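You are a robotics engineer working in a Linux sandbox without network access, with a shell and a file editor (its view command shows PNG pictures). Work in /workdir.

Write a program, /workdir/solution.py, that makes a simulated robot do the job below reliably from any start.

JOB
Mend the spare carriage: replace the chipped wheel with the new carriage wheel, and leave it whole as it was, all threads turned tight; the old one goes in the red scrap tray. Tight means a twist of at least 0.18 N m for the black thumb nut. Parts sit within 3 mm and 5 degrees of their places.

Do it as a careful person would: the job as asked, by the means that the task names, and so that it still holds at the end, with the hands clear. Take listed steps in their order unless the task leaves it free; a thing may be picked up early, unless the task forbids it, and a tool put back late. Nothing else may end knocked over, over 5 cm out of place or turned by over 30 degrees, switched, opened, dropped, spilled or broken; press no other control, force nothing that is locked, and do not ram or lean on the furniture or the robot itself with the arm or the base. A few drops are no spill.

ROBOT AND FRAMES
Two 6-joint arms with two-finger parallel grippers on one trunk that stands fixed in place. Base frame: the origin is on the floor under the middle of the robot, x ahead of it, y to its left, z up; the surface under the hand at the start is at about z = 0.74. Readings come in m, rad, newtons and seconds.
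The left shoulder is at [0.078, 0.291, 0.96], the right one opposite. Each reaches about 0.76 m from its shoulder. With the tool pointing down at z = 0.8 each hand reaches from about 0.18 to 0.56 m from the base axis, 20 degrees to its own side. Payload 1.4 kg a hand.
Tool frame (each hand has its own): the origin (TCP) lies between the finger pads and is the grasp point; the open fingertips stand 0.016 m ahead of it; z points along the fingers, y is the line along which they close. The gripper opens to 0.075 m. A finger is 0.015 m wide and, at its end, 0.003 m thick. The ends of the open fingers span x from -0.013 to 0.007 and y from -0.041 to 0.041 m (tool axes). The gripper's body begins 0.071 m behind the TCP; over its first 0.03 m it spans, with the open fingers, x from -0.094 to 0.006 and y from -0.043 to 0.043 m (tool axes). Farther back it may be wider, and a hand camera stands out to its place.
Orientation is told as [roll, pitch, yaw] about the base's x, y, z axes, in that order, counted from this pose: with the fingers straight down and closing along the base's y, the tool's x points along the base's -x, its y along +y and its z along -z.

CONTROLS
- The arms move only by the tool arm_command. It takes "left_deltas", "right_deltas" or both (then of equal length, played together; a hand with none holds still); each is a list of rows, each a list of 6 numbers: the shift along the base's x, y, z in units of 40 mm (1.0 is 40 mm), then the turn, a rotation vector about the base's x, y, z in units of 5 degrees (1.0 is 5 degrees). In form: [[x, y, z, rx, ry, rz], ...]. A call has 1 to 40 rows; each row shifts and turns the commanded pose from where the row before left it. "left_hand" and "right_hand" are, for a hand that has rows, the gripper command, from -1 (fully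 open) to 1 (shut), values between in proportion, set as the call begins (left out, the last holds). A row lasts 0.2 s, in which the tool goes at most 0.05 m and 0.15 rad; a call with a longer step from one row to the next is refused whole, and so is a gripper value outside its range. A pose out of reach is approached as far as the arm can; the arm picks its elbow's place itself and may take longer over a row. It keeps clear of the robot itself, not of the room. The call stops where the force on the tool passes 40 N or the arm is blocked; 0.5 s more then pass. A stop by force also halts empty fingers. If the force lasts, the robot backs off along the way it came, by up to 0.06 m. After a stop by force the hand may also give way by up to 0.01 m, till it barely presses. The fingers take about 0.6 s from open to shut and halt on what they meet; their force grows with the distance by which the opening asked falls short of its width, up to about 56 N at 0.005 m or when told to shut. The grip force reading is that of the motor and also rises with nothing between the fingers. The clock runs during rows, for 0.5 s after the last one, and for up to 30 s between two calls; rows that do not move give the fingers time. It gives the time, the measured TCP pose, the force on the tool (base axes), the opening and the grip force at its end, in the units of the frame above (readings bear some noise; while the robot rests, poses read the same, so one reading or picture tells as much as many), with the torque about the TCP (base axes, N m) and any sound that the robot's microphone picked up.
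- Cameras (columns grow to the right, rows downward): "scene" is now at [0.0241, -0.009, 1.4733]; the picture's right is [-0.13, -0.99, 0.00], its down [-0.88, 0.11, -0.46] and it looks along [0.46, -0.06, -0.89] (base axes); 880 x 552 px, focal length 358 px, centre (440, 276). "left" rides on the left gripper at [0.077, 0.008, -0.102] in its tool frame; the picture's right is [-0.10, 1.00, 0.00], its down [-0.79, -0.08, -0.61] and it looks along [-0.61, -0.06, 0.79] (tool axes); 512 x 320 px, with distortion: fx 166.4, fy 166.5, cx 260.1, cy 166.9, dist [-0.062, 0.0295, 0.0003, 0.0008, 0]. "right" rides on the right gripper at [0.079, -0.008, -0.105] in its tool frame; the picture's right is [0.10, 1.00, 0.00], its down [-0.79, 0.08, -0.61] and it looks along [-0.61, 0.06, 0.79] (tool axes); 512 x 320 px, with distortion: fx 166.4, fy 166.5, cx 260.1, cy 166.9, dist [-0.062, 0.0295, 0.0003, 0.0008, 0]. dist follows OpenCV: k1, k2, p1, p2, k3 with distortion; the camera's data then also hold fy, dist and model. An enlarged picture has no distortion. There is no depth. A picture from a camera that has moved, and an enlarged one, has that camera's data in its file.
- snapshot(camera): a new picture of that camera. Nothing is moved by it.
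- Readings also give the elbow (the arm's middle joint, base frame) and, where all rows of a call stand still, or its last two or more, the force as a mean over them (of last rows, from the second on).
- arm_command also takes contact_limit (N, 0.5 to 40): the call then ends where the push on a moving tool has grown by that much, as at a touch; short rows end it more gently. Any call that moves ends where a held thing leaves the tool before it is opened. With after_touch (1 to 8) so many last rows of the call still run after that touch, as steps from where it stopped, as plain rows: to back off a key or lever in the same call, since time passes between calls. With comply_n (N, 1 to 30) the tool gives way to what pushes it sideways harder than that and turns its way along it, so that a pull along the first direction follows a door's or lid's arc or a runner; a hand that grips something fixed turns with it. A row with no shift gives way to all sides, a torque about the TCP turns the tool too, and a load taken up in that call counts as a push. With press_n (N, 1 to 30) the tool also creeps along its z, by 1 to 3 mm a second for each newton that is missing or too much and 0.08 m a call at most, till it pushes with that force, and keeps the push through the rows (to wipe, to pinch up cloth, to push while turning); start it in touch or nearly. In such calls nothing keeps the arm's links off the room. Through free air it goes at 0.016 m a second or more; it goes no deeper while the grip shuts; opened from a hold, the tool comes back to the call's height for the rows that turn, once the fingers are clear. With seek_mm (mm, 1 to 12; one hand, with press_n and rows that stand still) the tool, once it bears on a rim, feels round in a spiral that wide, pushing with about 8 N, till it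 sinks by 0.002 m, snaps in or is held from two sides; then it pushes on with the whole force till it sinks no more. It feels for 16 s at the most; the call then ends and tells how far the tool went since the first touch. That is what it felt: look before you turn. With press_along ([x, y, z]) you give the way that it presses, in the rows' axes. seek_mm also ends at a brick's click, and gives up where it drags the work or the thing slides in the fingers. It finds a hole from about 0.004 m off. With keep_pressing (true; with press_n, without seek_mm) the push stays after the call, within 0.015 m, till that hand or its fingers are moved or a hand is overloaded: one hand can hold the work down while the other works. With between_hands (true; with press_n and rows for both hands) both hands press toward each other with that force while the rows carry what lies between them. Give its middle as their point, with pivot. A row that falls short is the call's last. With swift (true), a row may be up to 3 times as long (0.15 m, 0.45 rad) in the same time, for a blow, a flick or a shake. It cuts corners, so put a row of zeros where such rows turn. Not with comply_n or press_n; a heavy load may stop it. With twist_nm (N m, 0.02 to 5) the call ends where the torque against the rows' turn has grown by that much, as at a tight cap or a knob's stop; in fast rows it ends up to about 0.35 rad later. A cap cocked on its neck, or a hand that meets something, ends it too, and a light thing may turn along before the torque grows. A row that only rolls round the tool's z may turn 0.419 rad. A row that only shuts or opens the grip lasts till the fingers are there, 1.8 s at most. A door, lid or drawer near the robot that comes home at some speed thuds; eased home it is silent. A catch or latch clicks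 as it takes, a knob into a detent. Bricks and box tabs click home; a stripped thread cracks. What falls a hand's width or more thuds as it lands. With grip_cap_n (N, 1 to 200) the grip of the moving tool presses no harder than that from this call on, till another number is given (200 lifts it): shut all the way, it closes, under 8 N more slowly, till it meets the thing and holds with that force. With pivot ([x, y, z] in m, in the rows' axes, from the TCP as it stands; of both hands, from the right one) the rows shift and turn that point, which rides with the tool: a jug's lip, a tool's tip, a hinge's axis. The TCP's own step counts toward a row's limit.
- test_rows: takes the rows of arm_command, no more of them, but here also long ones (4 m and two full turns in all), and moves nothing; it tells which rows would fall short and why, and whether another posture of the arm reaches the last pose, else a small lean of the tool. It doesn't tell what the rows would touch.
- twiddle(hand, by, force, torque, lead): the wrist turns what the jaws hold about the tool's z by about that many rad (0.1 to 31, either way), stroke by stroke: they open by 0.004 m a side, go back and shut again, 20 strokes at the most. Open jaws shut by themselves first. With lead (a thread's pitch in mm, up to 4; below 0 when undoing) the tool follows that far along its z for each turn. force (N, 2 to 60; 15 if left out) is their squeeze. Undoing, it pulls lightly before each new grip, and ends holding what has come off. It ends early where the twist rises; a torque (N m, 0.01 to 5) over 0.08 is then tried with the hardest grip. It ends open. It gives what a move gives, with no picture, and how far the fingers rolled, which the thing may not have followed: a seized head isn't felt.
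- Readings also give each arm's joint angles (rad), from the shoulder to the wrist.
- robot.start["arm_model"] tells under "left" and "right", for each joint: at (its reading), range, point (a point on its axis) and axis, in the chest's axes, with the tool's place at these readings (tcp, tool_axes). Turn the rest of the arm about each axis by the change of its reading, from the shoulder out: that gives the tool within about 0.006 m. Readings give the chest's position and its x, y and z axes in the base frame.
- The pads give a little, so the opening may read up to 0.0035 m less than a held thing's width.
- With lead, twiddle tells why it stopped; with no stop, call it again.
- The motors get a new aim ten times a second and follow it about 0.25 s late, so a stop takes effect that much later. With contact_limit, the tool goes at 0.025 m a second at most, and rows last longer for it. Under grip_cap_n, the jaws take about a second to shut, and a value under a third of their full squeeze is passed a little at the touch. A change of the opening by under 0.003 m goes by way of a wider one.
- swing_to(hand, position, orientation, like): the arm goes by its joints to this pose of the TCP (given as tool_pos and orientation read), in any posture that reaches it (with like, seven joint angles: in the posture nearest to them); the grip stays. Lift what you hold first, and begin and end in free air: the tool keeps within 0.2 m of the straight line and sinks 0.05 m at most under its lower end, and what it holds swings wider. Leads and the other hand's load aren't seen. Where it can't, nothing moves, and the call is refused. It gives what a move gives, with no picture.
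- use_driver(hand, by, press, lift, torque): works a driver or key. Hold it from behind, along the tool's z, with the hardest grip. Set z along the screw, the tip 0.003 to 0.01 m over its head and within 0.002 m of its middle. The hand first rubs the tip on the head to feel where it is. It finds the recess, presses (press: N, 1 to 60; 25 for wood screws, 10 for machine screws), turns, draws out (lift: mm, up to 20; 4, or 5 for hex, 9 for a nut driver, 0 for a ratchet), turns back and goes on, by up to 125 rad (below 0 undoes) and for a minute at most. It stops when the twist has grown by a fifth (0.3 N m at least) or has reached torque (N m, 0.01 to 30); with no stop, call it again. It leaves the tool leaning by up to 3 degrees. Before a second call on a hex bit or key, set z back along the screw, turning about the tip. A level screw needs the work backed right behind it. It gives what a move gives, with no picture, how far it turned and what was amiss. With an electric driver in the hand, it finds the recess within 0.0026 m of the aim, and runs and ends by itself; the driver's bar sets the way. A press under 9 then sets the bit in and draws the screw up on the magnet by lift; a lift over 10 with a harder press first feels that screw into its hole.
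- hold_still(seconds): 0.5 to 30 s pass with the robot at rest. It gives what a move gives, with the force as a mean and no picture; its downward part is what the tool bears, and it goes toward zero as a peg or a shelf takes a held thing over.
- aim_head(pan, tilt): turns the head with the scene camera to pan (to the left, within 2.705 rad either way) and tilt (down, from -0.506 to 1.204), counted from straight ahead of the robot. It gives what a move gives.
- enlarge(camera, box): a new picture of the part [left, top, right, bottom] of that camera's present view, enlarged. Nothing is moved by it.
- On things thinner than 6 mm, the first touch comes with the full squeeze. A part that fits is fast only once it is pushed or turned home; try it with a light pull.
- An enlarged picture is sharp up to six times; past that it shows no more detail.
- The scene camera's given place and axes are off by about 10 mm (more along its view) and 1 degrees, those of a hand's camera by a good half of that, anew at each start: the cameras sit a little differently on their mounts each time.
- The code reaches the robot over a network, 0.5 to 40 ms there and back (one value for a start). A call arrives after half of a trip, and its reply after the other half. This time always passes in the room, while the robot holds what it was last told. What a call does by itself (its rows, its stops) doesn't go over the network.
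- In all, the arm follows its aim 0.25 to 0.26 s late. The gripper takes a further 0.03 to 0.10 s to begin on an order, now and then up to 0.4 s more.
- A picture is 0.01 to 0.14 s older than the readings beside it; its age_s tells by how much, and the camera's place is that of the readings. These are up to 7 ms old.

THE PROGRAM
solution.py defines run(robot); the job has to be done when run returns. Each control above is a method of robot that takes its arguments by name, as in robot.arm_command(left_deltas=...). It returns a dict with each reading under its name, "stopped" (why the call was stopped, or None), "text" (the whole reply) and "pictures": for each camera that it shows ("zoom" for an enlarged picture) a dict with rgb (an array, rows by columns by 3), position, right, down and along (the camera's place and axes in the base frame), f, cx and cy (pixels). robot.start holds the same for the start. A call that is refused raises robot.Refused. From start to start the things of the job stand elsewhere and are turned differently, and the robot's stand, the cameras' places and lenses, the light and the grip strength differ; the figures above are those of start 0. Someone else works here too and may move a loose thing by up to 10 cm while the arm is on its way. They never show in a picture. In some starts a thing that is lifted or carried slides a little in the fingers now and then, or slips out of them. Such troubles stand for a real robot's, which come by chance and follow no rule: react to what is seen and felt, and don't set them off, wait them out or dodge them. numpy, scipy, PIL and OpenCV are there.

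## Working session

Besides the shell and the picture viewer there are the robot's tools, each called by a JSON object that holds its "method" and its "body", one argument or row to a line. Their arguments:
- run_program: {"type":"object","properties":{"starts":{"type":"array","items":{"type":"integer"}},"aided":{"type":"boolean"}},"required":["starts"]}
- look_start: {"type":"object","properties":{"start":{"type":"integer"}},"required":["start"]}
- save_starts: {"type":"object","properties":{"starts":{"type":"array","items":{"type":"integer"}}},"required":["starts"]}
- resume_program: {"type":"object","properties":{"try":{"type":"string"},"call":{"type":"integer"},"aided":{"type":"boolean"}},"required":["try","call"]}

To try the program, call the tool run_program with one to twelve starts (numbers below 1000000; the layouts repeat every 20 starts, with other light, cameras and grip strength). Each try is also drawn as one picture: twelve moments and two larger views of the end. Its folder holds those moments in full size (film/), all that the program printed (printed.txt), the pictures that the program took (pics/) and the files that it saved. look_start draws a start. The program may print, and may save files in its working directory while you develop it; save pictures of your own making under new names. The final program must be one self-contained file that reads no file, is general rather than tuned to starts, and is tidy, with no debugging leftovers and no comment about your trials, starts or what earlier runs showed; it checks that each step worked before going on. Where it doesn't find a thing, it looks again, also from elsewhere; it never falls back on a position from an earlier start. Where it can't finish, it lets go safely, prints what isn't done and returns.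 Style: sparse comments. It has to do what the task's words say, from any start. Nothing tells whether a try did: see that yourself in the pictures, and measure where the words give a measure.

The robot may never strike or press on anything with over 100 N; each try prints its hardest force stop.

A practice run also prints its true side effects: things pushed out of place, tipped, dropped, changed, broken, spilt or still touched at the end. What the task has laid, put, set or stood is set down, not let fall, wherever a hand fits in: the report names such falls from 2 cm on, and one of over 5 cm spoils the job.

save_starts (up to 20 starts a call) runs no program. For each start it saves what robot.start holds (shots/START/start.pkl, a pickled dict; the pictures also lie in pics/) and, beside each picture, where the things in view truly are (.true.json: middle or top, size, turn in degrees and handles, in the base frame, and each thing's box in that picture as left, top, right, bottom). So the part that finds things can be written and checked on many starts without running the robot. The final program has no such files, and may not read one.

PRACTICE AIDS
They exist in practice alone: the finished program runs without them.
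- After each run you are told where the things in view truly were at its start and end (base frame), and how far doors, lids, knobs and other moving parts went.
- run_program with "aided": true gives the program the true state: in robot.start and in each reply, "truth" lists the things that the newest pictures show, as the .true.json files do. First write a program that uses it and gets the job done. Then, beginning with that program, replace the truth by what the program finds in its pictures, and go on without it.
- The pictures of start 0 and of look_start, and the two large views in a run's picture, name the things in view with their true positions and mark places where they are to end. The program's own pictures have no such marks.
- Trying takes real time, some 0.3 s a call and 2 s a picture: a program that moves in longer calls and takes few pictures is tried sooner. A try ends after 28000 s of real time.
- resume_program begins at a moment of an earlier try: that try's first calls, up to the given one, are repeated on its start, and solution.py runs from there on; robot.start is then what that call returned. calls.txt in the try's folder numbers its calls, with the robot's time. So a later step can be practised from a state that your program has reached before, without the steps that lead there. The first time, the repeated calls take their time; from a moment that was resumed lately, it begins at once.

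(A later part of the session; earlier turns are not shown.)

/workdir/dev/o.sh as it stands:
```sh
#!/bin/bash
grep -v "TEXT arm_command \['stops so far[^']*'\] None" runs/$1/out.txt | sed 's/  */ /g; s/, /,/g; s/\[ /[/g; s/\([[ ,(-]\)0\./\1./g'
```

{"method": "run_program", "body": {
  "starts": [20,21,23,24,25,27],
  "aided": true
}}

```text
start 20: the program crashed; ended at 331 s after 158 calls; force stops 0; side effects: none; picture: runs/011_start20/film.png
truly, at the start (base frame, m): carriage wheel middle [0.267, 0.101, 0.747], turned 104.0 degrees; carriage wheel middle [0.426, -0.01, 0.779], turned -45.0 degrees; carriage wheel middle [0.477, 0.041, 0.779], turned -45.0 degrees; carriage wheel middle [0.395, 0.123, 0.779], turned -45.0 degrees; carriage cover plate middle [0.41, 0.057, 0.802], turned -45.0 degrees; black thumb nut middle [0.375, 0.092, 0.81], turned -45.0 degrees; black thumb nut middle [0.445, 0.021, 0.81], turned -45.0 degrees; chipped wheel middle [0.344, 0.072, 0.779], turned -45.0 degrees; red scrap tray top [0.578, -0.086, 0.744], turned -35.0 degrees; letter y cutout middle [0.207, 0.394, 0.748], turned -51.0 degrees; letter o cutout middle [0.262, 0.448, 0.748], turned -50.0 degrees; red scrap tray middle [0.578, -0.086, 0.755], turned -35.0 degrees; letter a cutout middle [0.157, 0.444, 0.748], turned -35.0 degrees; leaflet middle [0.629, 0.36, 0.873], turned -33.0 degrees; letter m cutout middle [0.316, 0.503, 0.748], turned -41.0 degrees; letter c cutout middle [0.211, 0.499, 0.748], turned -57.0 degrees
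truly, at the end (base frame, m): carriage wheel middle [0.267, 0.101, 0.747], turned 104.0 degrees; carriage wheel middle [0.426, -0.01, 0.779], turned -45.0 degrees; carriage wheel middle [0.477, 0.041, 0.779], turned -45.0 degrees; carriage wheel middle [0.395, 0.123, 0.779], turned -45.0 degrees; carriage cover plate middle [0.41, 0.057, 0.802], turned -45.0 degrees; brass collar middle [0.445, 0.021, 0.797], turned -45.0 degrees; black thumb nut middle [0.375, 0.092, 0.81], turned -51.0 degrees; black thumb nut middle [0.445, 0.021, 0.81], turned -45.0 degrees; chipped wheel middle [0.344, 0.072, 0.779], turned -45.0 degrees; red scrap tray top [0.578, -0.086, 0.744], turned -35.0 degrees; leaflet middle [0.629, 0.36, 0.873], turned -33.0 degrees
Traceback (most recent call last):
  File "solution.py", line 684, in run
    try: _run(_R)
         ~~~~^^^^
  File "solution.py", line 653, in run
    A.move(pose(attitude(y,l),[.42+.1*l,.1,1.05+.1*l]));close_up(robot,'scene',apply(inv(camera_pose(robot.snapshot(camera='scene')['pictures']['scene']))@A.tool,corners([0,0,-.08],.11)));note('hand',A)
    ~~~~~~^^^^^^^^^^^^^^^^^^^^^^^^^^^^^^^^^^^^^^^^^^^^^
  File "solution.py", line 444, in move
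    return self.send(self.led(self.route(goals, pace)), width, **options)
                              ~~~~~~~~~~^^^^^^^^^^^^^
  File "solution.py", line 425, in route
    raise Failed('a place is out of reach')
<run_path>.Failed: a place is out of reach

start 21: the program crashed; ended at 362 s after 173 calls; force stops 0; side effects: none; picture: runs/011_start21/film.png
truly, at the start (base frame, m): carriage wheel middle [0.494, 0.24, 0.747], turned -86.0 degrees; carriage wheel middle [0.496, -0.01, 0.779], turned -45.0 degrees; carriage wheel middle [0.547, 0.041, 0.779], turned -45.0 degrees; carriage wheel middle [0.465, 0.123, 0.779], turned -45.0 degrees; carriage cover plate middle [0.481, 0.057, 0.802], turned -45.0 degrees; black thumb nut middle [0.445, 0.092, 0.81], turned -45.0 degrees; black thumb nut middle [0.516, 0.021, 0.81], turned -45.0 degrees; chipped wheel middle [0.414, 0.072, 0.779], turned -45.0 degrees; red scrap tray top [0.656, -0.028, 0.744], turned -25.0 degrees; letter y cutout middle [0.278, 0.394, 0.748], turned -51.0 degrees; letter o cutout middle [0.332, 0.448, 0.748], turned -50.0 degrees; letter a cutout middle [0.228, 0.444, 0.748], turned -35.0 degrees; letter c cutout middle [0.282, 0.499, 0.748], turned -57.0 degrees; letter m cutout middle [0.387, 0.503, 0.748], turned -41.0 degrees; letter g cutout middle [0.337, 0.553, 0.748], turned -54.0 degrees; short frame strip middle [0.239, 0.546, 0.746], turned 45.0 degrees
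truly, at the end (base frame, m): carriage wheel middle [0.494, 0.24, 0.747], turned -86.0 degrees; carriage wheel middle [0.496, -0.01, 0.779], turned -45.0 degrees; carriage wheel middle [0.547, 0.041, 0.779], turned -45.0 degrees; carriage wheel middle [0.465, 0.123, 0.779], turned -45.0 degrees; carriage cover plate middle [0.481, 0.057, 0.802], turned -45.0 degrees; brass collar middle [0.445, 0.092, 0.797], turned -45.0 degrees; brass collar middle [0.516, 0.021, 0.797], turned -45.0 degrees; black thumb nut middle [0.445, 0.092, 0.81], turned -45.0 degrees; black thumb nut middle [0.516, 0.021, 0.81], turned -78.0 degrees; chipped wheel middle [0.414, 0.072, 0.779], turned -45.0 degrees; red scrap tray top [0.656, -0.028, 0.744], turned -25.0 degrees
Traceback (most recent call last):
  File "solution.py", line 684, in run
    try: _run(_R)
         ~~~~^^^^
  File "solution.py", line 653, in run
    A.move(pose(attitude(y,l),[.42+.1*l,.1,1.05+.1*l]));close_up(robot,'scene',apply(inv(camera_pose(robot.snapshot(camera='scene')['pictures']['scene']))@A.tool,corners([0,0,-.08],.11)));note('hand',A)
    ~~~~~~^^^^^^^^^^^^^^^^^^^^^^^^^^^^^^^^^^^^^^^^^^^^^
  File "solution.py", line 444, in move
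    return self.send(self.led(self.route(goals, pace)), width, **options)
                              ~~~~~~~~~~^^^^^^^^^^^^^
  File "solution.py", line 425, in route
    raise Failed('a place is out of reach')
<run_path>.Failed: a place is out of reach

start 23: the program crashed; ended at 361 s after 188 calls; force stops 0; side effects: none; picture: runs/011_start23/film.png
truly, at the start (base frame, m): carriage wheel middle [0.326, 0.105, 0.747], turned -69.0 degrees; carriage wheel middle [0.496, 0.061, 0.779], turned -45.0 degrees; carriage wheel middle [0.465, 0.194, 0.779], turned -45.0 degrees; carriage cover plate middle [0.481, 0.127, 0.802], turned -45.0 degrees; black thumb nut middle [0.445, 0.163, 0.81], turned -45.0 degrees; black thumb nut middle [0.516, 0.092, 0.81], turned -45.0 degrees; chipped wheel middle [0.414, 0.143, 0.779], turned -45.0 degrees; red scrap tray top [0.644, 0.051, 0.744], turned -24.0 degrees; letter y cutout middle [0.278, 0.465, 0.748], turned -51.0 degrees; letter o cutout middle [0.332, 0.519, 0.748], turned -50.0 degrees; letter a cutout middle [0.228, 0.515, 0.748], turned -35.0 degrees; leaflet middle [0.695, 0.371, 0.873], turned -49.0 degrees; letter c cutout middle [0.282, 0.569, 0.748], turned -57.0 degrees; letter m cutout middle [0.387, 0.573, 0.748], turned -41.0 degrees; red scrap tray middle [0.644, 0.051, 0.755], turned -24.0 degrees
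truly, at the end (base frame, m): carriage wheel middle [0.326, 0.105, 0.747], turned -69.0 degrees; carriage wheel middle [0.496, 0.061, 0.779], turned -45.0 degrees; carriage wheel middle [0.547, 0.112, 0.779], turned -45.0 degrees; carriage wheel middle [0.465, 0.194, 0.779], turned -45.0 degrees; carriage cover plate middle [0.481, 0.127, 0.802], turned -45.0 degrees; brass collar middle [0.516, 0.092, 0.797], turned -45.0 degrees; black thumb nut middle [0.445, 0.163, 0.81], turned -80.0 degrees; black thumb nut middle [0.516, 0.092, 0.81], turned -45.0 degrees; chipped wheel middle [0.414, 0.143, 0.779], turned -45.0 degrees; red scrap tray top [0.644, 0.051, 0.744], turned -24.0 degrees; red scrap tray middle [0.644, 0.051, 0.755], turned -24.0 degrees
Traceback (most recent call last):
  File "solution.py", line 684, in run
    try: _run(_R)
         ~~~~^^^^
  File "solution.py", line 653, in run
    A.move(pose(attitude(y,l),[.42+.1*l,.1,1.05+.1*l]));close_up(robot,'scene',apply(inv(camera_pose(robot.snapshot(camera='scene')['pictures']['scene']))@A.tool,corners([0,0,-.08],.11)));note('hand',A)
    ~~~~~~^^^^^^^^^^^^^^^^^^^^^^^^^^^^^^^^^^^^^^^^^^^^^
  File "solution.py", line 444, in move
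    return self.send(self.led(self.route(goals, pace)), width, **options)
                              ~~~~~~~~~~^^^^^^^^^^^^^
  File "solution.py", line 425, in route
    raise Failed('a place is out of reach')
<run_path>.Failed: a place is out of reach

start 24: the program crashed; ended at 156 s after 98 calls; force stops 0; side effects: none; picture: runs/011_start24/film.png
truly, at the start (base frame, m): carriage wheel middle [0.298, 0.206, 0.747], turned -44.0 degrees; carriage wheel middle [0.426, -0.01, 0.779], turned -45.0 degrees; carriage wheel middle [0.477, 0.041, 0.779], turned -45.0 degrees; carriage wheel middle [0.395, 0.123, 0.779], turned -45.0 degrees; carriage cover plate middle [0.41, 0.057, 0.802], turned -45.0 degrees; black thumb nut middle [0.375, 0.092, 0.81], turned -45.0 degrees; black thumb nut middle [0.445, 0.021, 0.81], turned -45.0 degrees; chipped wheel middle [0.344, 0.072, 0.779], turned -45.0 degrees; red scrap tray top [0.564, -0.027, 0.744], turned -40.0 degrees; letter y cutout middle [0.207, 0.394, 0.748], turned -51.0 degrees; letter o cutout middle [0.262, 0.448, 0.748], turned -50.0 degrees; leaflet middle [0.591, 0.393, 0.873], turned -61.0 degrees; letter m cutout middle [0.316, 0.503, 0.748], turned -41.0 degrees; letter a cutout middle [0.157, 0.444, 0.748], turned -35.0 degrees; letter c cutout middle [0.211, 0.499, 0.748], turned -57.0 degrees; red scrap tray middle [0.564, -0.027, 0.755], turned -40.0 degrees
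truly, at the end (base frame, m): carriage wheel middle [0.298, 0.206, 0.747], turned -44.0 degrees; carriage wheel middle [0.426, -0.01, 0.779], turned -45.0 degrees; carriage wheel middle [0.477, 0.041, 0.779], turned -45.0 degrees; carriage wheel middle [0.395, 0.123, 0.779], turned -45.0 degrees; carriage cover plate middle [0.41, 0.057, 0.802], turned -45.0 degrees; brass collar middle [0.375, 0.092, 0.797], turned -45.0 degrees; brass collar middle [0.445, 0.021, 0.797], turned -45.0 degrees; black thumb nut middle [0.375, 0.092, 0.818], turned -72.0 degrees; black thumb nut middle [0.445, 0.021, 0.81], turned -45.0 degrees; chipped wheel middle [0.344, 0.072, 0.779], turned -45.0 degrees; red scrap tray top [0.564, -0.027, 0.744], turned -40.0 degrees; red scrap tray middle [0.564, -0.027, 0.755], turned -40.0 degrees
Traceback (most recent call last):
  File "solution.py", line 684, in run
    try: _run(_R)
         ~~~~^^^^
  File "solution.py", line 653, in run
    A.move(pose(attitude(y,l),[.42+.1*l,.1,1.05+.1*l]));close_up(robot,'scene',apply(inv(camera_pose(robot.snapshot(camera='scene')['pictures']['scene']))@A.tool,corners([0,0,-.08],.11)));note('hand',A)
    ~~~~~~^^^^^^^^^^^^^^^^^^^^^^^^^^^^^^^^^^^^^^^^^^^^^
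  File "solution.py", line 444, in move
    return self.send(self.led(self.route(goals, pace)), width, **options)
                              ~~~~~~~~~~^^^^^^^^^^^^^
  File "solution.py", line 425, in route
    raise Failed('a place is out of reach')
<run_path>.Failed: a place is out of reach

start 25: the program crashed; ended at 355 s after 166 calls; force stops 0; side effects: none; picture: runs/011_start25/film.png
truly, at the start (base frame, m): carriage wheel middle [0.514, 0.128, 0.747], turned -93.0 degrees; carriage wheel middle [0.461, -0.045, 0.779], turned -45.0 degrees; carriage wheel middle [0.512, 0.006, 0.779], turned -45.0 degrees; carriage wheel middle [0.43, 0.088, 0.779], turned -45.0 degrees; carriage cover plate middle [0.445, 0.021, 0.802], turned -45.0 degrees; black thumb nut middle [0.41, 0.057, 0.81], turned -45.0 degrees; black thumb nut middle [0.481, -0.014, 0.81], turned -45.0 degrees; chipped wheel middle [0.379, 0.037, 0.779], turned -45.0 degrees; red scrap tray top [0.665, -0.065, 0.744], turned -31.0 degrees; letter c cutout middle [0.247, 0.463, 0.748], turned -57.0 degrees; letter g cutout middle [0.301, 0.518, 0.748], turned -54.0 degrees; letter o cutout middle [0.297, 0.413, 0.748], turned -50.0 degrees; short frame strip middle [0.204, 0.511, 0.746], turned 45.0 degrees; letter a cutout middle [0.192, 0.409, 0.748], turned -35.0 degrees; letter m cutout middle [0.351, 0.467, 0.748], turned -41.0 degrees; letter y cutout middle [0.242, 0.359, 0.748], turned -51.0 degrees
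truly, at the end (base frame, m): carriage wheel middle [0.514, 0.128, 0.747], turned -93.0 degrees; carriage wheel middle [0.461, -0.045, 0.779], turned -45.0 degrees; carriage wheel middle [0.512, 0.006, 0.779], turned -45.0 degrees; carriage wheel middle [0.43, 0.088, 0.779], turned -45.0 degrees; carriage cover plate middle [0.445, 0.021, 0.802], turned -45.0 degrees; brass collar middle [0.481, -0.014, 0.797], turned -45.0 degrees; black thumb nut middle [0.41, 0.057, 0.81], turned -45.0 degrees; black thumb nut middle [0.481, -0.014, 0.81], turned -119.0 degrees; chipped wheel middle [0.379, 0.037, 0.779], turned -45.0 degrees; red scrap tray top [0.665, -0.065, 0.744], turned -31.0 degrees; leaflet middle [0.581, 0.318, 0.873], turned -36.0 degrees
Traceback (most recent call last):
  File "solution.py", line 684, in run
    try: _run(_R)
         ~~~~^^^^
  File "solution.py", line 653, in run
    A.move(pose(attitude(y,l),[.42+.1*l,.1,1.05+.1*l]));close_up(robot,'scene',apply(inv(camera_pose(robot.snapshot(camera='scene')['pictures']['scene']))@A.tool,corners([0,0,-.08],.11)));note('hand',A)
    ~~~~~~^^^^^^^^^^^^^^^^^^^^^^^^^^^^^^^^^^^^^^^^^^^^^
  File "solution.py", line 444, in move
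    return self.send(self.led(self.route(goals, pace)), width, **options)
                              ~~~~~~~~~~^^^^^^^^^^^^^
  File "solution.py", line 425, in route
    raise Failed('a place is out of reach')
<run_path>.Failed: a place is out of reach

start 27: the program crashed; ended at 355 s after 188 calls; force stops 0; side effects: none; picture: runs/011_start27/film.png
truly, at the start (base frame, m): carriage wheel middle [0.487, 0.193, 0.747], turned 114.0 degrees; carriage wheel middle [0.426, -0.01, 0.779], turned -45.0 degrees; carriage wheel middle [0.477, 0.041, 0.779], turned -45.0 degrees; carriage wheel middle [0.395, 0.123, 0.779], turned -45.0 degrees; carriage cover plate middle [0.41, 0.057, 0.802], turned -45.0 degrees; black thumb nut middle [0.375, 0.092, 0.81], turned -45.0 degrees; black thumb nut middle [0.445, 0.021, 0.81], turned -45.0 degrees; chipped wheel middle [0.344, 0.072, 0.779], turned -45.0 degrees; red scrap tray top [0.61, -0.02, 0.744], turned -40.0 degrees; letter y cutout middle [0.207, 0.394, 0.748], turned -51.0 degrees; letter o cutout middle [0.262, 0.448, 0.748], turned -50.0 degrees; letter a cutout middle [0.157, 0.444, 0.748], turned -35.0 degrees; letter m cutout middle [0.316, 0.503, 0.748], turned -41.0 degrees; red scrap tray middle [0.61, -0.02, 0.755], turned -40.0 degrees; letter c cutout middle [0.211, 0.499, 0.748], turned -57.0 degrees; letter g cutout middle [0.266, 0.553, 0.748], turned -54.0 degrees
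truly, at the end (base frame, m): carriage wheel middle [0.487, 0.193, 0.747], turned 114.0 degrees; carriage wheel middle [0.426, -0.01, 0.779], turned -45.0 degrees; carriage wheel middle [0.477, 0.041, 0.779], turned -45.0 degrees; carriage wheel middle [0.395, 0.123, 0.779], turned -45.0 degrees; carriage cover plate middle [0.41, 0.057, 0.802], turned -45.0 degrees; black thumb nut middle [0.375, 0.092, 0.81], turned -69.0 degrees; black thumb nut middle [0.445, 0.021, 0.81], turned -45.0 degrees; chipped wheel middle [0.344, 0.072, 0.779], turned -45.0 degrees; red scrap tray top [0.61, -0.02, 0.744], turned -40.0 degrees
Traceback (most recent call last):
  File "solution.py", line 684, in run
    try: _run(_R)
         ~~~~^^^^
  File "solution.py", line 653, in run
    A.move(pose(attitude(y,l),[.42+.1*l,.1,1.05+.1*l]));close_up(robot,'scene',apply(inv(camera_pose(robot.snapshot(camera='scene')['pictures']['scene']))@A.tool,corners([0,0,-.08],.11)));note('hand',A)
    ~~~~~~^^^^^^^^^^^^^^^^^^^^^^^^^^^^^^^^^^^^^^^^^^^^^
  File "solution.py", line 444, in move
    return self.send(self.led(self.route(goals, pace)), width, **options)
                              ~~~~~~~~~~^^^^^^^^^^^^^
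  File "solution.py", line 425, in route
    raise Failed('a place is out of reach')
<run_path>.Failed: a place is out of reach
```

```bash
cd /workdir; for s in 20 21; do dev/o.sh 011_start$s | grep -vE "undo [0-9] |do [2-8] " | cut -c1-200; done
```

```text
[10 13s] True [4.92 3.94 -4.07 -8.41 .27 -1.17]
[13 17s] look .94 [5.86 9.43 -3.09 98.13 16.67 -36.25]
[13 17s] 0 1 8 .4
[13 17s] lean .2 1.4999999999999998
[16 23s] look .91 [.55 1.02 .65 .14 -1.38 -2.76]
[39 107s] undo 10 5.25 [-.2 .85 .3 ] [-.69 1.2 2.36] .0262 [-.8 -.8 -13.6] [([.375,.092,.817],48.0,0),([.445,.021,.81],-45.0,0)]
[41 114s] undo 11 5.73 [.93 .64 .73] [-.73 1.38 2.69] .0269 [.6 -1.2 -10.7] [([.375,.092,.818],-141.0,0),([.445,.021,.81],-45.0,0)]
[43 122s] undo 12 6.21 [.8 1.03 .37] [-2.17 2.6 11.04] .0269 [-.6 .1 -1.2] [([.372,.094,.827],31.0,1),([.445,.021,.81],-45.0,0)]
[46 126s] look .85 [-.37 -.21 -1.07 3.99 -.04 -2.62]
[50 129s] look .87 [.28 -.33 .83 -1.07 -1.32 -1.29]
[51 129s] hold error [.18 -.14 . ] [([.375,.092,.84],-55.0,0),([.445,.021,.81],-45.0,0)]
[54 137s] False [-.87 .97 22.25 2.35 1.12 -1.16] [374.77 91.92 802. ] [([.374,.093,.832],-55.0,0),([.445,.021,.81],-45.0,0)]
[55 138s] put [-.9 -.19 7.01 -.32 .24 -1.56] [-1. .1 4.9] [([.375,.092,.818],-55.0,0),([.445,.021,.81],-45.0,0)]
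[57 143s] wiggled .004 [-.35 .79 6.8 -.83 -.62 1.44] [. .2 5.2] [([.375,.092,.818],-55.0,0),([.445,.021,.81],-45.0,0)]
[59 144s] first .2 [2.33 .22 6.53 4.64 -13.98 -46.97] .0258 56.4 [-1.2 .9 4.3] [-.04 .05 -.52] -52.886659660698996 [([.375,.092,.818],-53.0,0),([.445,.021,.81],-45.0,0)]
[60 145s] first .4 [5.29 .87 6.86 10.24 -27.23 -94.5 ] .0267 56.1 [.9 2.8 2.2] [.01 .07 -.85] -101.84323755892544 [([.375,.092,.818],-53.0,0),([.445,.021,.81],-45.0,0)]
[61 147s] first .6 [1.01 1.16 7.13 13.56 -10.74 -31.38] .026 56.4 [-.5 1.9 .1] [.01 -.03 -.21] -36.30012597640142 [([.375,.092,.818],-53.0,0),([.445,.021,.81],-45.0,0)]
[62 148s] first .8 [2.8 2.06 6.75 28.63 -12.53 -98.67] .0267 56.3 [-.9 3.8 -.1] [-.42 -.14 -.97] -102.87936713500056 [([.375,.092,.818],-53.0,0),([.445,.021,.81],-45.0,0)]
[63 149s] first 1 [.16 -.13 6.99 16.96 -.69 -46.37] .0262 56.1 [-.5 1.4 1.8] [-.06 -.07 -.31] -47.25960752883274 [([.375,.092,.818],-53.0,0),([.445,.021,.81],-45.0,0)]
[64 151s] first .5 [-1.22 -.72 7.42 6.83 -.71 .32] .0262 55.9 [.4 .5 2.5] [.13 .1 .01] 12.694765483306725 [([.375,.092,.818],-93.0,0),([.445,.021,.81],-45.0,0)]
[65 154s] first 0 [-1.29 -.18 6.71 -.31 .19 -1.56] .0262 56.6 [.7 -.5 6.1] [.2 -.1 .07] 7.710755602891265 [([.375,.092,.818],-137.0,0),([.445,.021,.81],-45.0,0)]
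[66 155s] first -.2 [-1.16 .46 6.36 .2 .79 3.37] .0262 55.4 [-1.5 -.4 4.5] [.16 -.13 .01] 10.879505864410637 [([.375,.092,.817],-154.0,0),([.445,.021,.81],-45.0,0)]
[67 156s] first -.4 [-.94 .21 6.33 -3.2 -.39 2.8 ] .0262 56.0 [-1.4 .3 .8] [.1 -.06 .04] 9.965258162623947 [([.375,.092,.817],-171.0,0),([.445,.021,.81],-45.0,0)]
[68 158s] first -.7 [-.05 .47 6.53 -1.9 2.42 4.54] .026 55.8 [-2. -.1 3.3] [.05 -.09 .05] 9.432467749169282 [([.375,.092,.817],163.0,0),([.445,.021,.81],-45.0,0)]
[69 159s] first -1 [.63 .47 6.34 -.11 .95 3.33] .026 55.9 [-1. .5 1.1] [.04 . . ] 8.00229508093353 [([.375,.092,.817],136.0,0),([.445,.021,.81],-45.0,0)]
[70 160s] pull [-.37 1.45 8.14 3.72 5.36 -8.25] .026 56.0 [.5 .8 -11.2] [.22 .02 .04] -4.144749419165539 [([.375,.092,.817],136.0,0),([.445,.021,.81],-45.0,0)]
[73 169s] do 0 [.42 .26 7.67 1.16 8.16 .59] .0275 6.8 [-2.1 1.6 .9] [-.04 -.09 .03] 4.5814687237486496 [([.375,.092,.817],-35.0,0),([.445,.021,.81],-45.0,0)]
[75 178s] do 1 [.33 -.03 7.12 -.59 4.64 .65] .0275 7.2 [-1.2 .2 .8] [. -.1 .06] 5.731686536662783 [([.375,.092,.816],154.0,0),([.445,.021,.81],-45.0,0)]
[93 251s] do 9 [.64 .1 .99 7.93 9.38 7.1 ] .0273 6.4 [-1.9 .6 2.1] [.04 -.01 .06] 13.43941335253751 [([.375,.092,.811],-126.0,0),([.445,.021,.81],-45.0,0)]
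[95 260s] do 10 [.64 .6 .52 9.72 8.4 7.99] .0265 12.4 [-1.7 1.6 -.1] [-.06 -.21 -.01] 14.136651853253523 [([.375,.092,.811],62.0,0),([.445,.021,.81],-45.0,0)]
[97 268s] do 11 [-.99 -2.95 1.13 -1.78 11.76 7.29] .0275 6.6 [-1.7 1.7 .2] [.02 -.02 .06] 18.942832438276103 [([.375,.092,.81],-37.0,0),([.445,.021,.81],-45.0,0)]
[99 277s] do 12 [-.71 -1.66 -.05 4.4 13.15 5.91] .0273 7.2 [-1.1 1.2 .3] [-.04 -.06 .12] 16.078213683103026 [([.375,.092,.81],-39.0,0),([.445,.021,.81],-45.0,0)]
[101 285s] do 13 [-.61 -1.76 .14 3.97 14.16 9.75] .0273 6.6 [-.6 .9 -.5] [.08 .01 .1 ] 19.60866382036808 [([.375,.092,.81],-40.0,0),([.445,.021,.81],-45.0,0)]
[104 296s] do 14 [-1.79 -4.54 .33 -4.99 24.74 12.97] .0269 5.0 [-.7 -.7 .5] [. .01 .09] 24.84818616545659 [([.375,.092,.81],-43.0,0),([.445,.021,.81],-45.0,0)]
[107 307s] do 15 [-1.65 -3.47 .26 -9.03 22.31 6.29] .0271 5.6 [-1. 1.1 -.4] [-.05 -.05 .08] 14.563574649561817 [([.375,.092,.81],-43.0,0),([.445,.021,.81],-45.0,0)]
[110 314s] t [.41 -.3 .71 -4.4 6.8 -.76] .0269 55.7 [-.4 .1 .3] [.09 -.02 .05] -.707663993104346 [([.375,.092,.81],-43.0,0),([.445,.021,.81],-45.0,0)]
[111 314s] t .18 [.25 -.91 1.11 -3.53 3.66 13.55] .0269 56.1 [1.5 .1 .4] [-.17 .23 .11] 20.28941990505384 [([.375,.092,.81],-43.0,0),([.445,.021,.81],-45.0,0)]
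[112 315s] t .16 [.06 -1.03 .89 -4.22 2.04 30.52] .0269 56.4 [.9 -.4 -.7] [.06 .05 .29] 37.13816802765571 [([.375,.092,.81],-43.0,0),([.445,.021,.81],-45.0,0)]
[113 316s] t .14 [-.12 -1.17 1.37 -5.11 1.26 38.51] .0269 55.7 [.5 -.6 .9] [. .06 .29] 45.242262670180835 [([.375,.092,.81],-44.0,0),([.445,.021,.81],-45.0,0)]
[114 317s] t .12 [-.1 -1.21 .6 -5.04 3.99 39.57] .0269 56.3 [.3 -1.4 4.5] [.22 .12 .39] 45.92817707572153 [([.375,.092,.81],-45.0,0),([.445,.021,.81],-45.0,0)]
[115 318s] t .10 [-.06 -1.35 1.1 -5.03 1.13 41.9 ] .0269 56.4 [1.1 -1.7 .3] [.16 -.02 .32] 48.80825854629006 [([.375,.092,.81],-46.0,0),([.445,.021,.81],-45.0,0)]
[116 319s] t .08 [-.15 -1.3 .6 -6.27 3.57 40.75] .0269 56.5 [-.1 -1.8 1.6] [.31 -.08 .34] 47.10217217290402 [([.375,.092,.81],-47.0,0),([.445,.021,.81],-45.0,0)]
[117 320s] t .06 [-.12 -1.33 .92 -5.58 2.47 44.12] .0269 55.5 [.7 -.9 1.2] [.18 .02 .33] 50.651868831800364 [([.375,.092,.81],-48.0,0),([.445,.021,.81],-45.0,0)]
[118 321s] t .04 [-.11 -1.38 .82 -6.22 2.92 50.13] .0269 56.4 [.9 -1. 3. ] [-.04 .11 .36] 56.24991903448101 [([.375,.092,.81],-49.0,0),([.445,.021,.81],-45.0,0)]
[119 322s] t .02 [-.07 -1.41 .84 -5.69 2.16 49.5 ] .0269 56.3 [1.2 -2. 2.8] [.21 .11 .39] 55.90879090778443 [([.375,.092,.81],-50.0,0),([.445,.021,.81],-45.0,0)]
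[120 323s] t .00 [-.25 -1.26 .45 -6.48 3.29 48.51] .0269 56.2 [-2.1 -1. .8] [.26 -.08 .42] 54.55734091977993 [([.375,.092,.81],-51.0,0),([.445,.021,.81],-45.0,0)]
[124 326s] look .93 [-.04 .47 -.98 .13 1.81 2.97]
[124 326s] [([.375,.092,.81],-51.0,0),([.445,.021,.81],-45.0,0)]
[125 328s] TEXT arm_command ['left hand out of reach,approached as far as the arm can: row 9 (row 9: joint 4 at its end (1 is at the shoulder); short by .013 m and .035 rad)'] None
[128 331s] Traceback (most recent call last):
 File "solution.py",line 684,in run
 try: _run(_R)
 ~~~~^^^^
 File "solution.py",line 653,in run
 A.move(pose(attitude(y,l),[.42+.1*l,.1,1.05+.1*l]));close_up(robot,'scene',apply(inv(camera_pose(robot.snapshot(camera='scene')['pictures']['scene']))@A.tool,corners([0,0,-.08],.11)));note('hand',A)
 ~~~~~~^^^^^^^^^^^^^^^^^^^^^^^^^^^^^^^^^^^^^^^^^^^^^
 File "solution.py",line 444,in move
 return self.send(self.led(self.route(goals,pace)),width,**options)
 ~~~~~~~~~~^^^^^^^^^^^^^
 File "solution.py",line 425,in route
 raise Failed('a place is out of reach')
<run_path>.Failed: a place is out of reach

[10 13s] True [-2.35 -6.02 6.91 1.3 -4.52 -2.88]
[13 17s] look .94 [-1.63 .18 1.15 -21.4 -4.73 44.5 ]
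[13 17s] 1 0 12 .6
[13 17s] lean .4 .9999999999999999
[16 23s] look .9 [.69 .81 -1.39 4.07 1.46 4.19]
[38 91s] undo 10 3.5 [-.61 1.29 2.21] [.84 1.15 3.16] .0261 [-3. 4. -5.3] [([.445,.092,.81],-45.0,0),([.516,.021,.815],141.0,0)]
[40 97s] undo 11 3.82 [-.89 -.02 2.1 ] [1.43 1.15 3.59] .0269 [-.7 3.1 -6.4] [([.445,.092,.81],-45.0,0),([.516,.021,.815],-104.0,0)]
[43 106s] undo 12 4.14 [-2.43 1.09 -3.8 ] [.06 .37 -2.92] .0269 [-4.6 3.6 -7. ] [([.445,.092,.81],-45.0,0),([.516,.021,.816],11.0,0)]
[46 115s] undo 13 4.46 [.33 -.91 5.61] [2.36 1.25 6.29] .0261 [-2.3 2.7 -3.5] [([.445,.092,.81],-45.0,0),([.516,.021,.816],127.0,0)]
[48 121s] undo 14 4.77 [.4 .09 .4 ] [1.85 1.16 2.36] .0257 [-3.8 3.3 -6. ] [([.445,.092,.81],-45.0,0),([.516,.021,.816],-118.0,0)]
[50 127s] undo 15 5.09 [1.12 -.3 1.39] [1.77 1.06 2.73] .0261 [-2. 3.3 -4.6] [([.445,.092,.81],-45.0,0),([.516,.021,.817],-2.0,0)]
[52 133s] undo 16 5.41 [.71 .2 .7 ] [1.34 1.05 2.59] .0269 [-1.8 2.6 -6.4] [([.445,.092,.81],-45.0,0),([.516,.021,.817],112.0,0)]
[54 139s] undo 17 5.73 [.51 .4 1.71] [1.15 .84 3.61] .0269 [. 1.8 -7.2] [([.445,.092,.81],-45.0,0),([.516,.021,.818],-133.0,0)]
[56 145s] undo 18 6.05 [1.13 .19 2.7 ] [.92 .29 16.01] .0265 [-2.1 1.6 .1] [([.445,.092,.81],-45.0,0),([.515,.02,.83],-18.0,1)]
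[59 149s] look .95 [-2.19 -2.16 -.87 .5 .58 -5.3 ]
[63 152s] look .95 [.06 -.52 .94 -1.6 -1.3 -1.31]
[64 152s] hold error [-2.15 1.06 . ] [([.445,.092,.81],-45.0,0),([.514,.022,.842],-75.0,1)]
[66 157s] True [.45 -.07 21.89 2.14 -.41 -.35] [516.19 21.21 802. ] [([.445,.092,.81],-45.0,0),([.517,.022,.831],-75.0,1)]
[67 158s] put [-.77 -1.31 7.71 -2.85 .57 1.7 ] [-1.4 . 4.1] [([.445,.092,.81],-45.0,0),([.516,.021,.818],-73.0,0)]
[69 163s] wiggled .004 [.03 -.5 7.82 -3.74 -2.45 .09] [-3.7 1.1 .6] [([.445,.092,.81],-45.0,0),([.516,.021,.818],-73.0,0)]
[71 164s] first -.2 [1.38 -1.96 7.74 -8.47 -7.89 2.67] .0261 57.0 [-1.2 -.4 -.6] [-.01 .02 .03] 11.62364674486599 [([.445,.092,.81],-45.0,0),([.516,.021,.818],-84.0,0)]
[72 165s] first -.4 [.98 -2.35 7.56 -5.48 -3.61 7.91] .0261 57.1 [-3.2 2.1 -.9] [-.12 -.1 .01] 17.757448971665426 [([.445,.092,.81],-45.0,0),([.516,.021,.818],-95.0,0)]
[73 167s] first -.7 [.34 -2.37 7.81 -9.73 -2.89 2.7 ] .0261 56.7 [-1.8 -.7 -1.1] [.06 -.13 .07] 13.314796996696465 [([.445,.092,.81],-45.0,0),([.516,.021,.818],-112.0,0)]
[74 168s] first -1 [-.66 -2.31 7.34 -5.96 1.76 -3.84] .0261 56.9 [-3.4 .2 -1.5] [.01 -.07 .05] 6.85264233274907 [([.445,.092,.81],-45.0,0),([.516,.021,.818],-130.0,0)]
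[75 169s] pull [-.52 -2.22 8.49 2.49 14.43 -11.18] .0261 56.3 [-2.7 -.4 -6. ] [.04 -.32 . ] -1.909242720646409 [([.445,.092,.81],-45.0,0),([.516,.021,.818],-130.0,0)]
[79 180s] do 0 [-.67 -1.39 6.61 4.27 7.94 -8.43] .0273 8.5 [-3.9 -.2 .4] [.02 -.15 .03] 1.0626411543239733 [([.445,.092,.81],-45.0,0),([.516,.021,.817],117.0,0)]
[82 189s] do 1 [-.77 -2.01 10.87 -12.08 -1.76 .67] .0273 16.4 [-4.2 1.2 1.3] [-.06 -.06 .06] 10.866548283584354 [([.445,.092,.81],-45.0,0),([.516,.021,.817],3.0,0)]
[98 247s] do 9 [-.93 -1.68 4.17 -10.11 -2.73 1.08] .0265 13.5 [1.2 -1.4 .6] [.05 .12 .04] 11.124479248598051 [([.445,.092,.81],-45.0,0),([.516,.021,.814],166.0,0)]
[100 254s] do 10 [-.72 -1.67 2.95 -7.94 1.81 -3.86] .0265 7.0 [-4.1 .3 .5] [.05 -.12 .03] 5.582043745705256 [([.445,.092,.81],-45.0,0),([.516,.021,.813],53.0,0)]
[102 262s] do 11 [-.54 -2.06 1.76 -9.97 .02 -5.1 ] .0273 8.9 [-4.2 .8 -1. ] [.03 -.15 .03] 4.673466515283442 [([.445,.092,.81],-45.0,0),([.516,.021,.813],-61.0,0)]
[104 269s] do 12 [-.94 -1.25 1.66 -8.01 -1.87 -6.29] .0277 8.2 [-3.3 .6 1.2] [.02 .13 .01] 2.691077714045642 [([.445,.092,.81],-45.0,0),([.516,.021,.812],-176.0,0)]
[106 276s] do 13 [-.84 -1.86 1.26 -8. -.95 -5.69] .0273 10.8 [.2 -.9 -.9] [-.01 -.1 .04] 4.238195982728898 [([.445,.092,.81],-45.0,0),([.516,.021,.812],69.0,0)]
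[108 284s] do 14 [-1.04 -1.95 1.05 -8.92 1.84 -5.88] .0269 15.3 [-5.5 1.8 -.2] [-.06 -.09 . ] 4.143729456468792 [([.445,.092,.81],-45.0,0),([.516,.021,.812],-46.0,0)]
[110 291s] do 15 [-.96 -1.25 .37 -10.08 -2.74 -1.92] .0265 12.3 [-3.1 1.2 -.6] [.08 .11 .03] 7.220391721968644 [([.445,.092,.81],-45.0,0),([.516,.021,.811],-161.0,0)]
[112 298s] do 16 [-.86 -1.36 -.13 -10.12 -2.74 2.08] .0265 14.8 [-1.5 1.1 -.3] [-.06 .17 .05] 11.573445975917807 [([.445,.092,.81],-45.0,0),([.516,.021,.811],86.0,0)]
[114 305s] do 17 [-.96 -1.66 -.54 -8.04 -.95 -1.69] .0273 10.7 [-2.8 1.6 .2] [-.06 .06 .04] 8.259070538245927 [([.445,.092,.81],-45.0,0),([.516,.021,.811],-28.0,0)]
[116 312s] do 18 [-.86 -1.57 -1.64 -8.05 3.66 9.35] .0273 12.6 [-2.4 1. -.1] [.01 .04 .17] 19.509762169622967 [([.445,.092,.81],-45.0,0),([.516,.021,.81],-64.0,0)]
[118 320s] do 19 [-.86 -.07 -2.15 -1.05 3.52 9.44] .0277 9.8 [-1. .5 -.3] [.07 -.02 .15] 17.671562875584577 [([.445,.092,.81],-45.0,0),([.516,.021,.81],-68.0,0)]
[120 328s] do 20 [-.88 -1.29 -3.13 -6.17 3.64 18.37] .0277 11.2 [-1.8 .8 -.6] [.03 .09 .16] 28.798327241519537 [([.445,.092,.81],-45.0,0),([.516,.021,.81],-71.0,0)]
[122 335s] do 21 [-1.08 .32 -3.94 .82 3.54 19.46] .0277 13.1 [-3. 1. .2] [.07 .07 .16] 28.02583285019078 [([.445,.092,.81],-45.0,0),([.516,.021,.81],-72.0,0)]
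[126 344s] t [-1.89 -.46 -2.5 -1.55 6.97 -3.91] .0269 58.9 [-.6 .4 -.6] [-.12 -.02 .03] .3245002290189758 [([.445,.092,.81],-45.0,0),([.516,.021,.81],-72.0,0)]
[127 345s] t .18 [-1.21 -.01 -2.1 -2.31 7.34 15.7 ] .0269 58.6 [-1. .4 -4.4] [-.17 -.17 .12] 23.825019984532265 [([.445,.092,.81],-45.0,0),([.516,.021,.81],-72.0,0)]
[128 346s] t .16 [-1.44 -.27 -2.2 -3.89 8.11 32.93] .0269 59.6 [-.8 .1 -2.2] [-.12 . .19] 41.24850456634323 [([.445,.092,.81],-45.0,0),([.516,.021,.81],-72.0,0)]
[129 347s] t .14 [-1.47 -.32 -2.3 -3.74 8.13 48.93] .0269 58.6 [-.7 .1 -1.5] [-.05 .07 .38] 56.832486421802926 [([.445,.092,.81],-45.0,0),([.516,.021,.81],-72.0,0)]
[130 348s] t .12 [-1.62 -.36 -2.08 -6.77 9.72 53.39] .0269 58.8 [1.1 -1.9 -1.3] [-.01 .06 .42] 61.57309116363735 [([.445,.092,.81],-45.0,0),([.516,.021,.81],-73.0,0)]
[131 349s] t .10 [-1.68 -.2 -2.48 -5.63 9.33 59.77] .0269 58.6 [-.5 -.9 -2. ] [-.04 -.06 .48] 67.443362428764 [([.445,.092,.81],-45.0,0),([.516,.021,.81],-74.0,0)]
[132 350s] t .08 [-1.54 -.24 -2.17 -7. 7.99 61.38] .0269 58.8 [1.3 -2.1 .4] [-.1 .01 .47] 68.93085288719428 [([.445,.092,.81],-45.0,0),([.516,.021,.81],-74.0,0)]
[133 351s] t .06 [-1.41 -.27 -2.06 -7.43 8.45 60.99] .0269 59.2 [. -.8 -2.7] [-.03 -.04 .52] 68.50233119952182 [([.445,.092,.81],-45.0,0),([.516,.021,.81],-76.0,0)]
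[134 352s] t .04 [-1.57 -.51 -2.27 -6.84 10.67 60.62] .0269 59.1 [-1.9 .7 -3.3] [.07 .13 .46] 68.68033490304802 [([.445,.092,.81],-45.0,0),([.516,.021,.81],-77.0,0)]
[135 353s] t .02 [-1.43 -.04 -2.37 -7.26 11.17 65.24] .0269 58.6 [-2.6 -.6 -3.2] [.14 .01 .67] 72.31731855037904 [([.445,.092,.81],-45.0,0),([.516,.021,.81],-77.0,0)]
[139 356s] look .96 [.03 .09 -.63 -1.53 .27 -2.12]
[139 356s] [([.445,.092,.81],-45.0,0),([.516,.021,.81],-78.0,0)]
[140 359s] TEXT arm_command ['left hand out of reach,approached as far as the arm can: row 11 (row 11: joint 4 at its end (1 is at the shoulder); short by .029 m and .07 rad)'] None
[143 362s] Traceback (most recent call last):
 File "solution.py",line 684,in run
 try: _run(_R)
 ~~~~^^^^
 File "solution.py",line 653,in run
 A.move(pose(attitude(y,l),[.42+.1*l,.1,1.05+.1*l]));close_up(robot,'scene',apply(inv(camera_pose(robot.snapshot(camera='scene')['pictures']['scene']))@A.tool,corners([0,0,-.08],.11)));note('hand',A)
 ~~~~~~^^^^^^^^^^^^^^^^^^^^^^^^^^^^^^^^^^^^^^^^^^^^^
 File "solution.py",line 444,in move
 return self.send(self.led(self.route(goals,pace)),width,**options)
 ~~~~~~~~~~^^^^^^^^^^^^^
 File "solution.py",line 425,in route
 raise Failed('a place is out of reach')
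<run_path>.Failed: a place is out of reach
```

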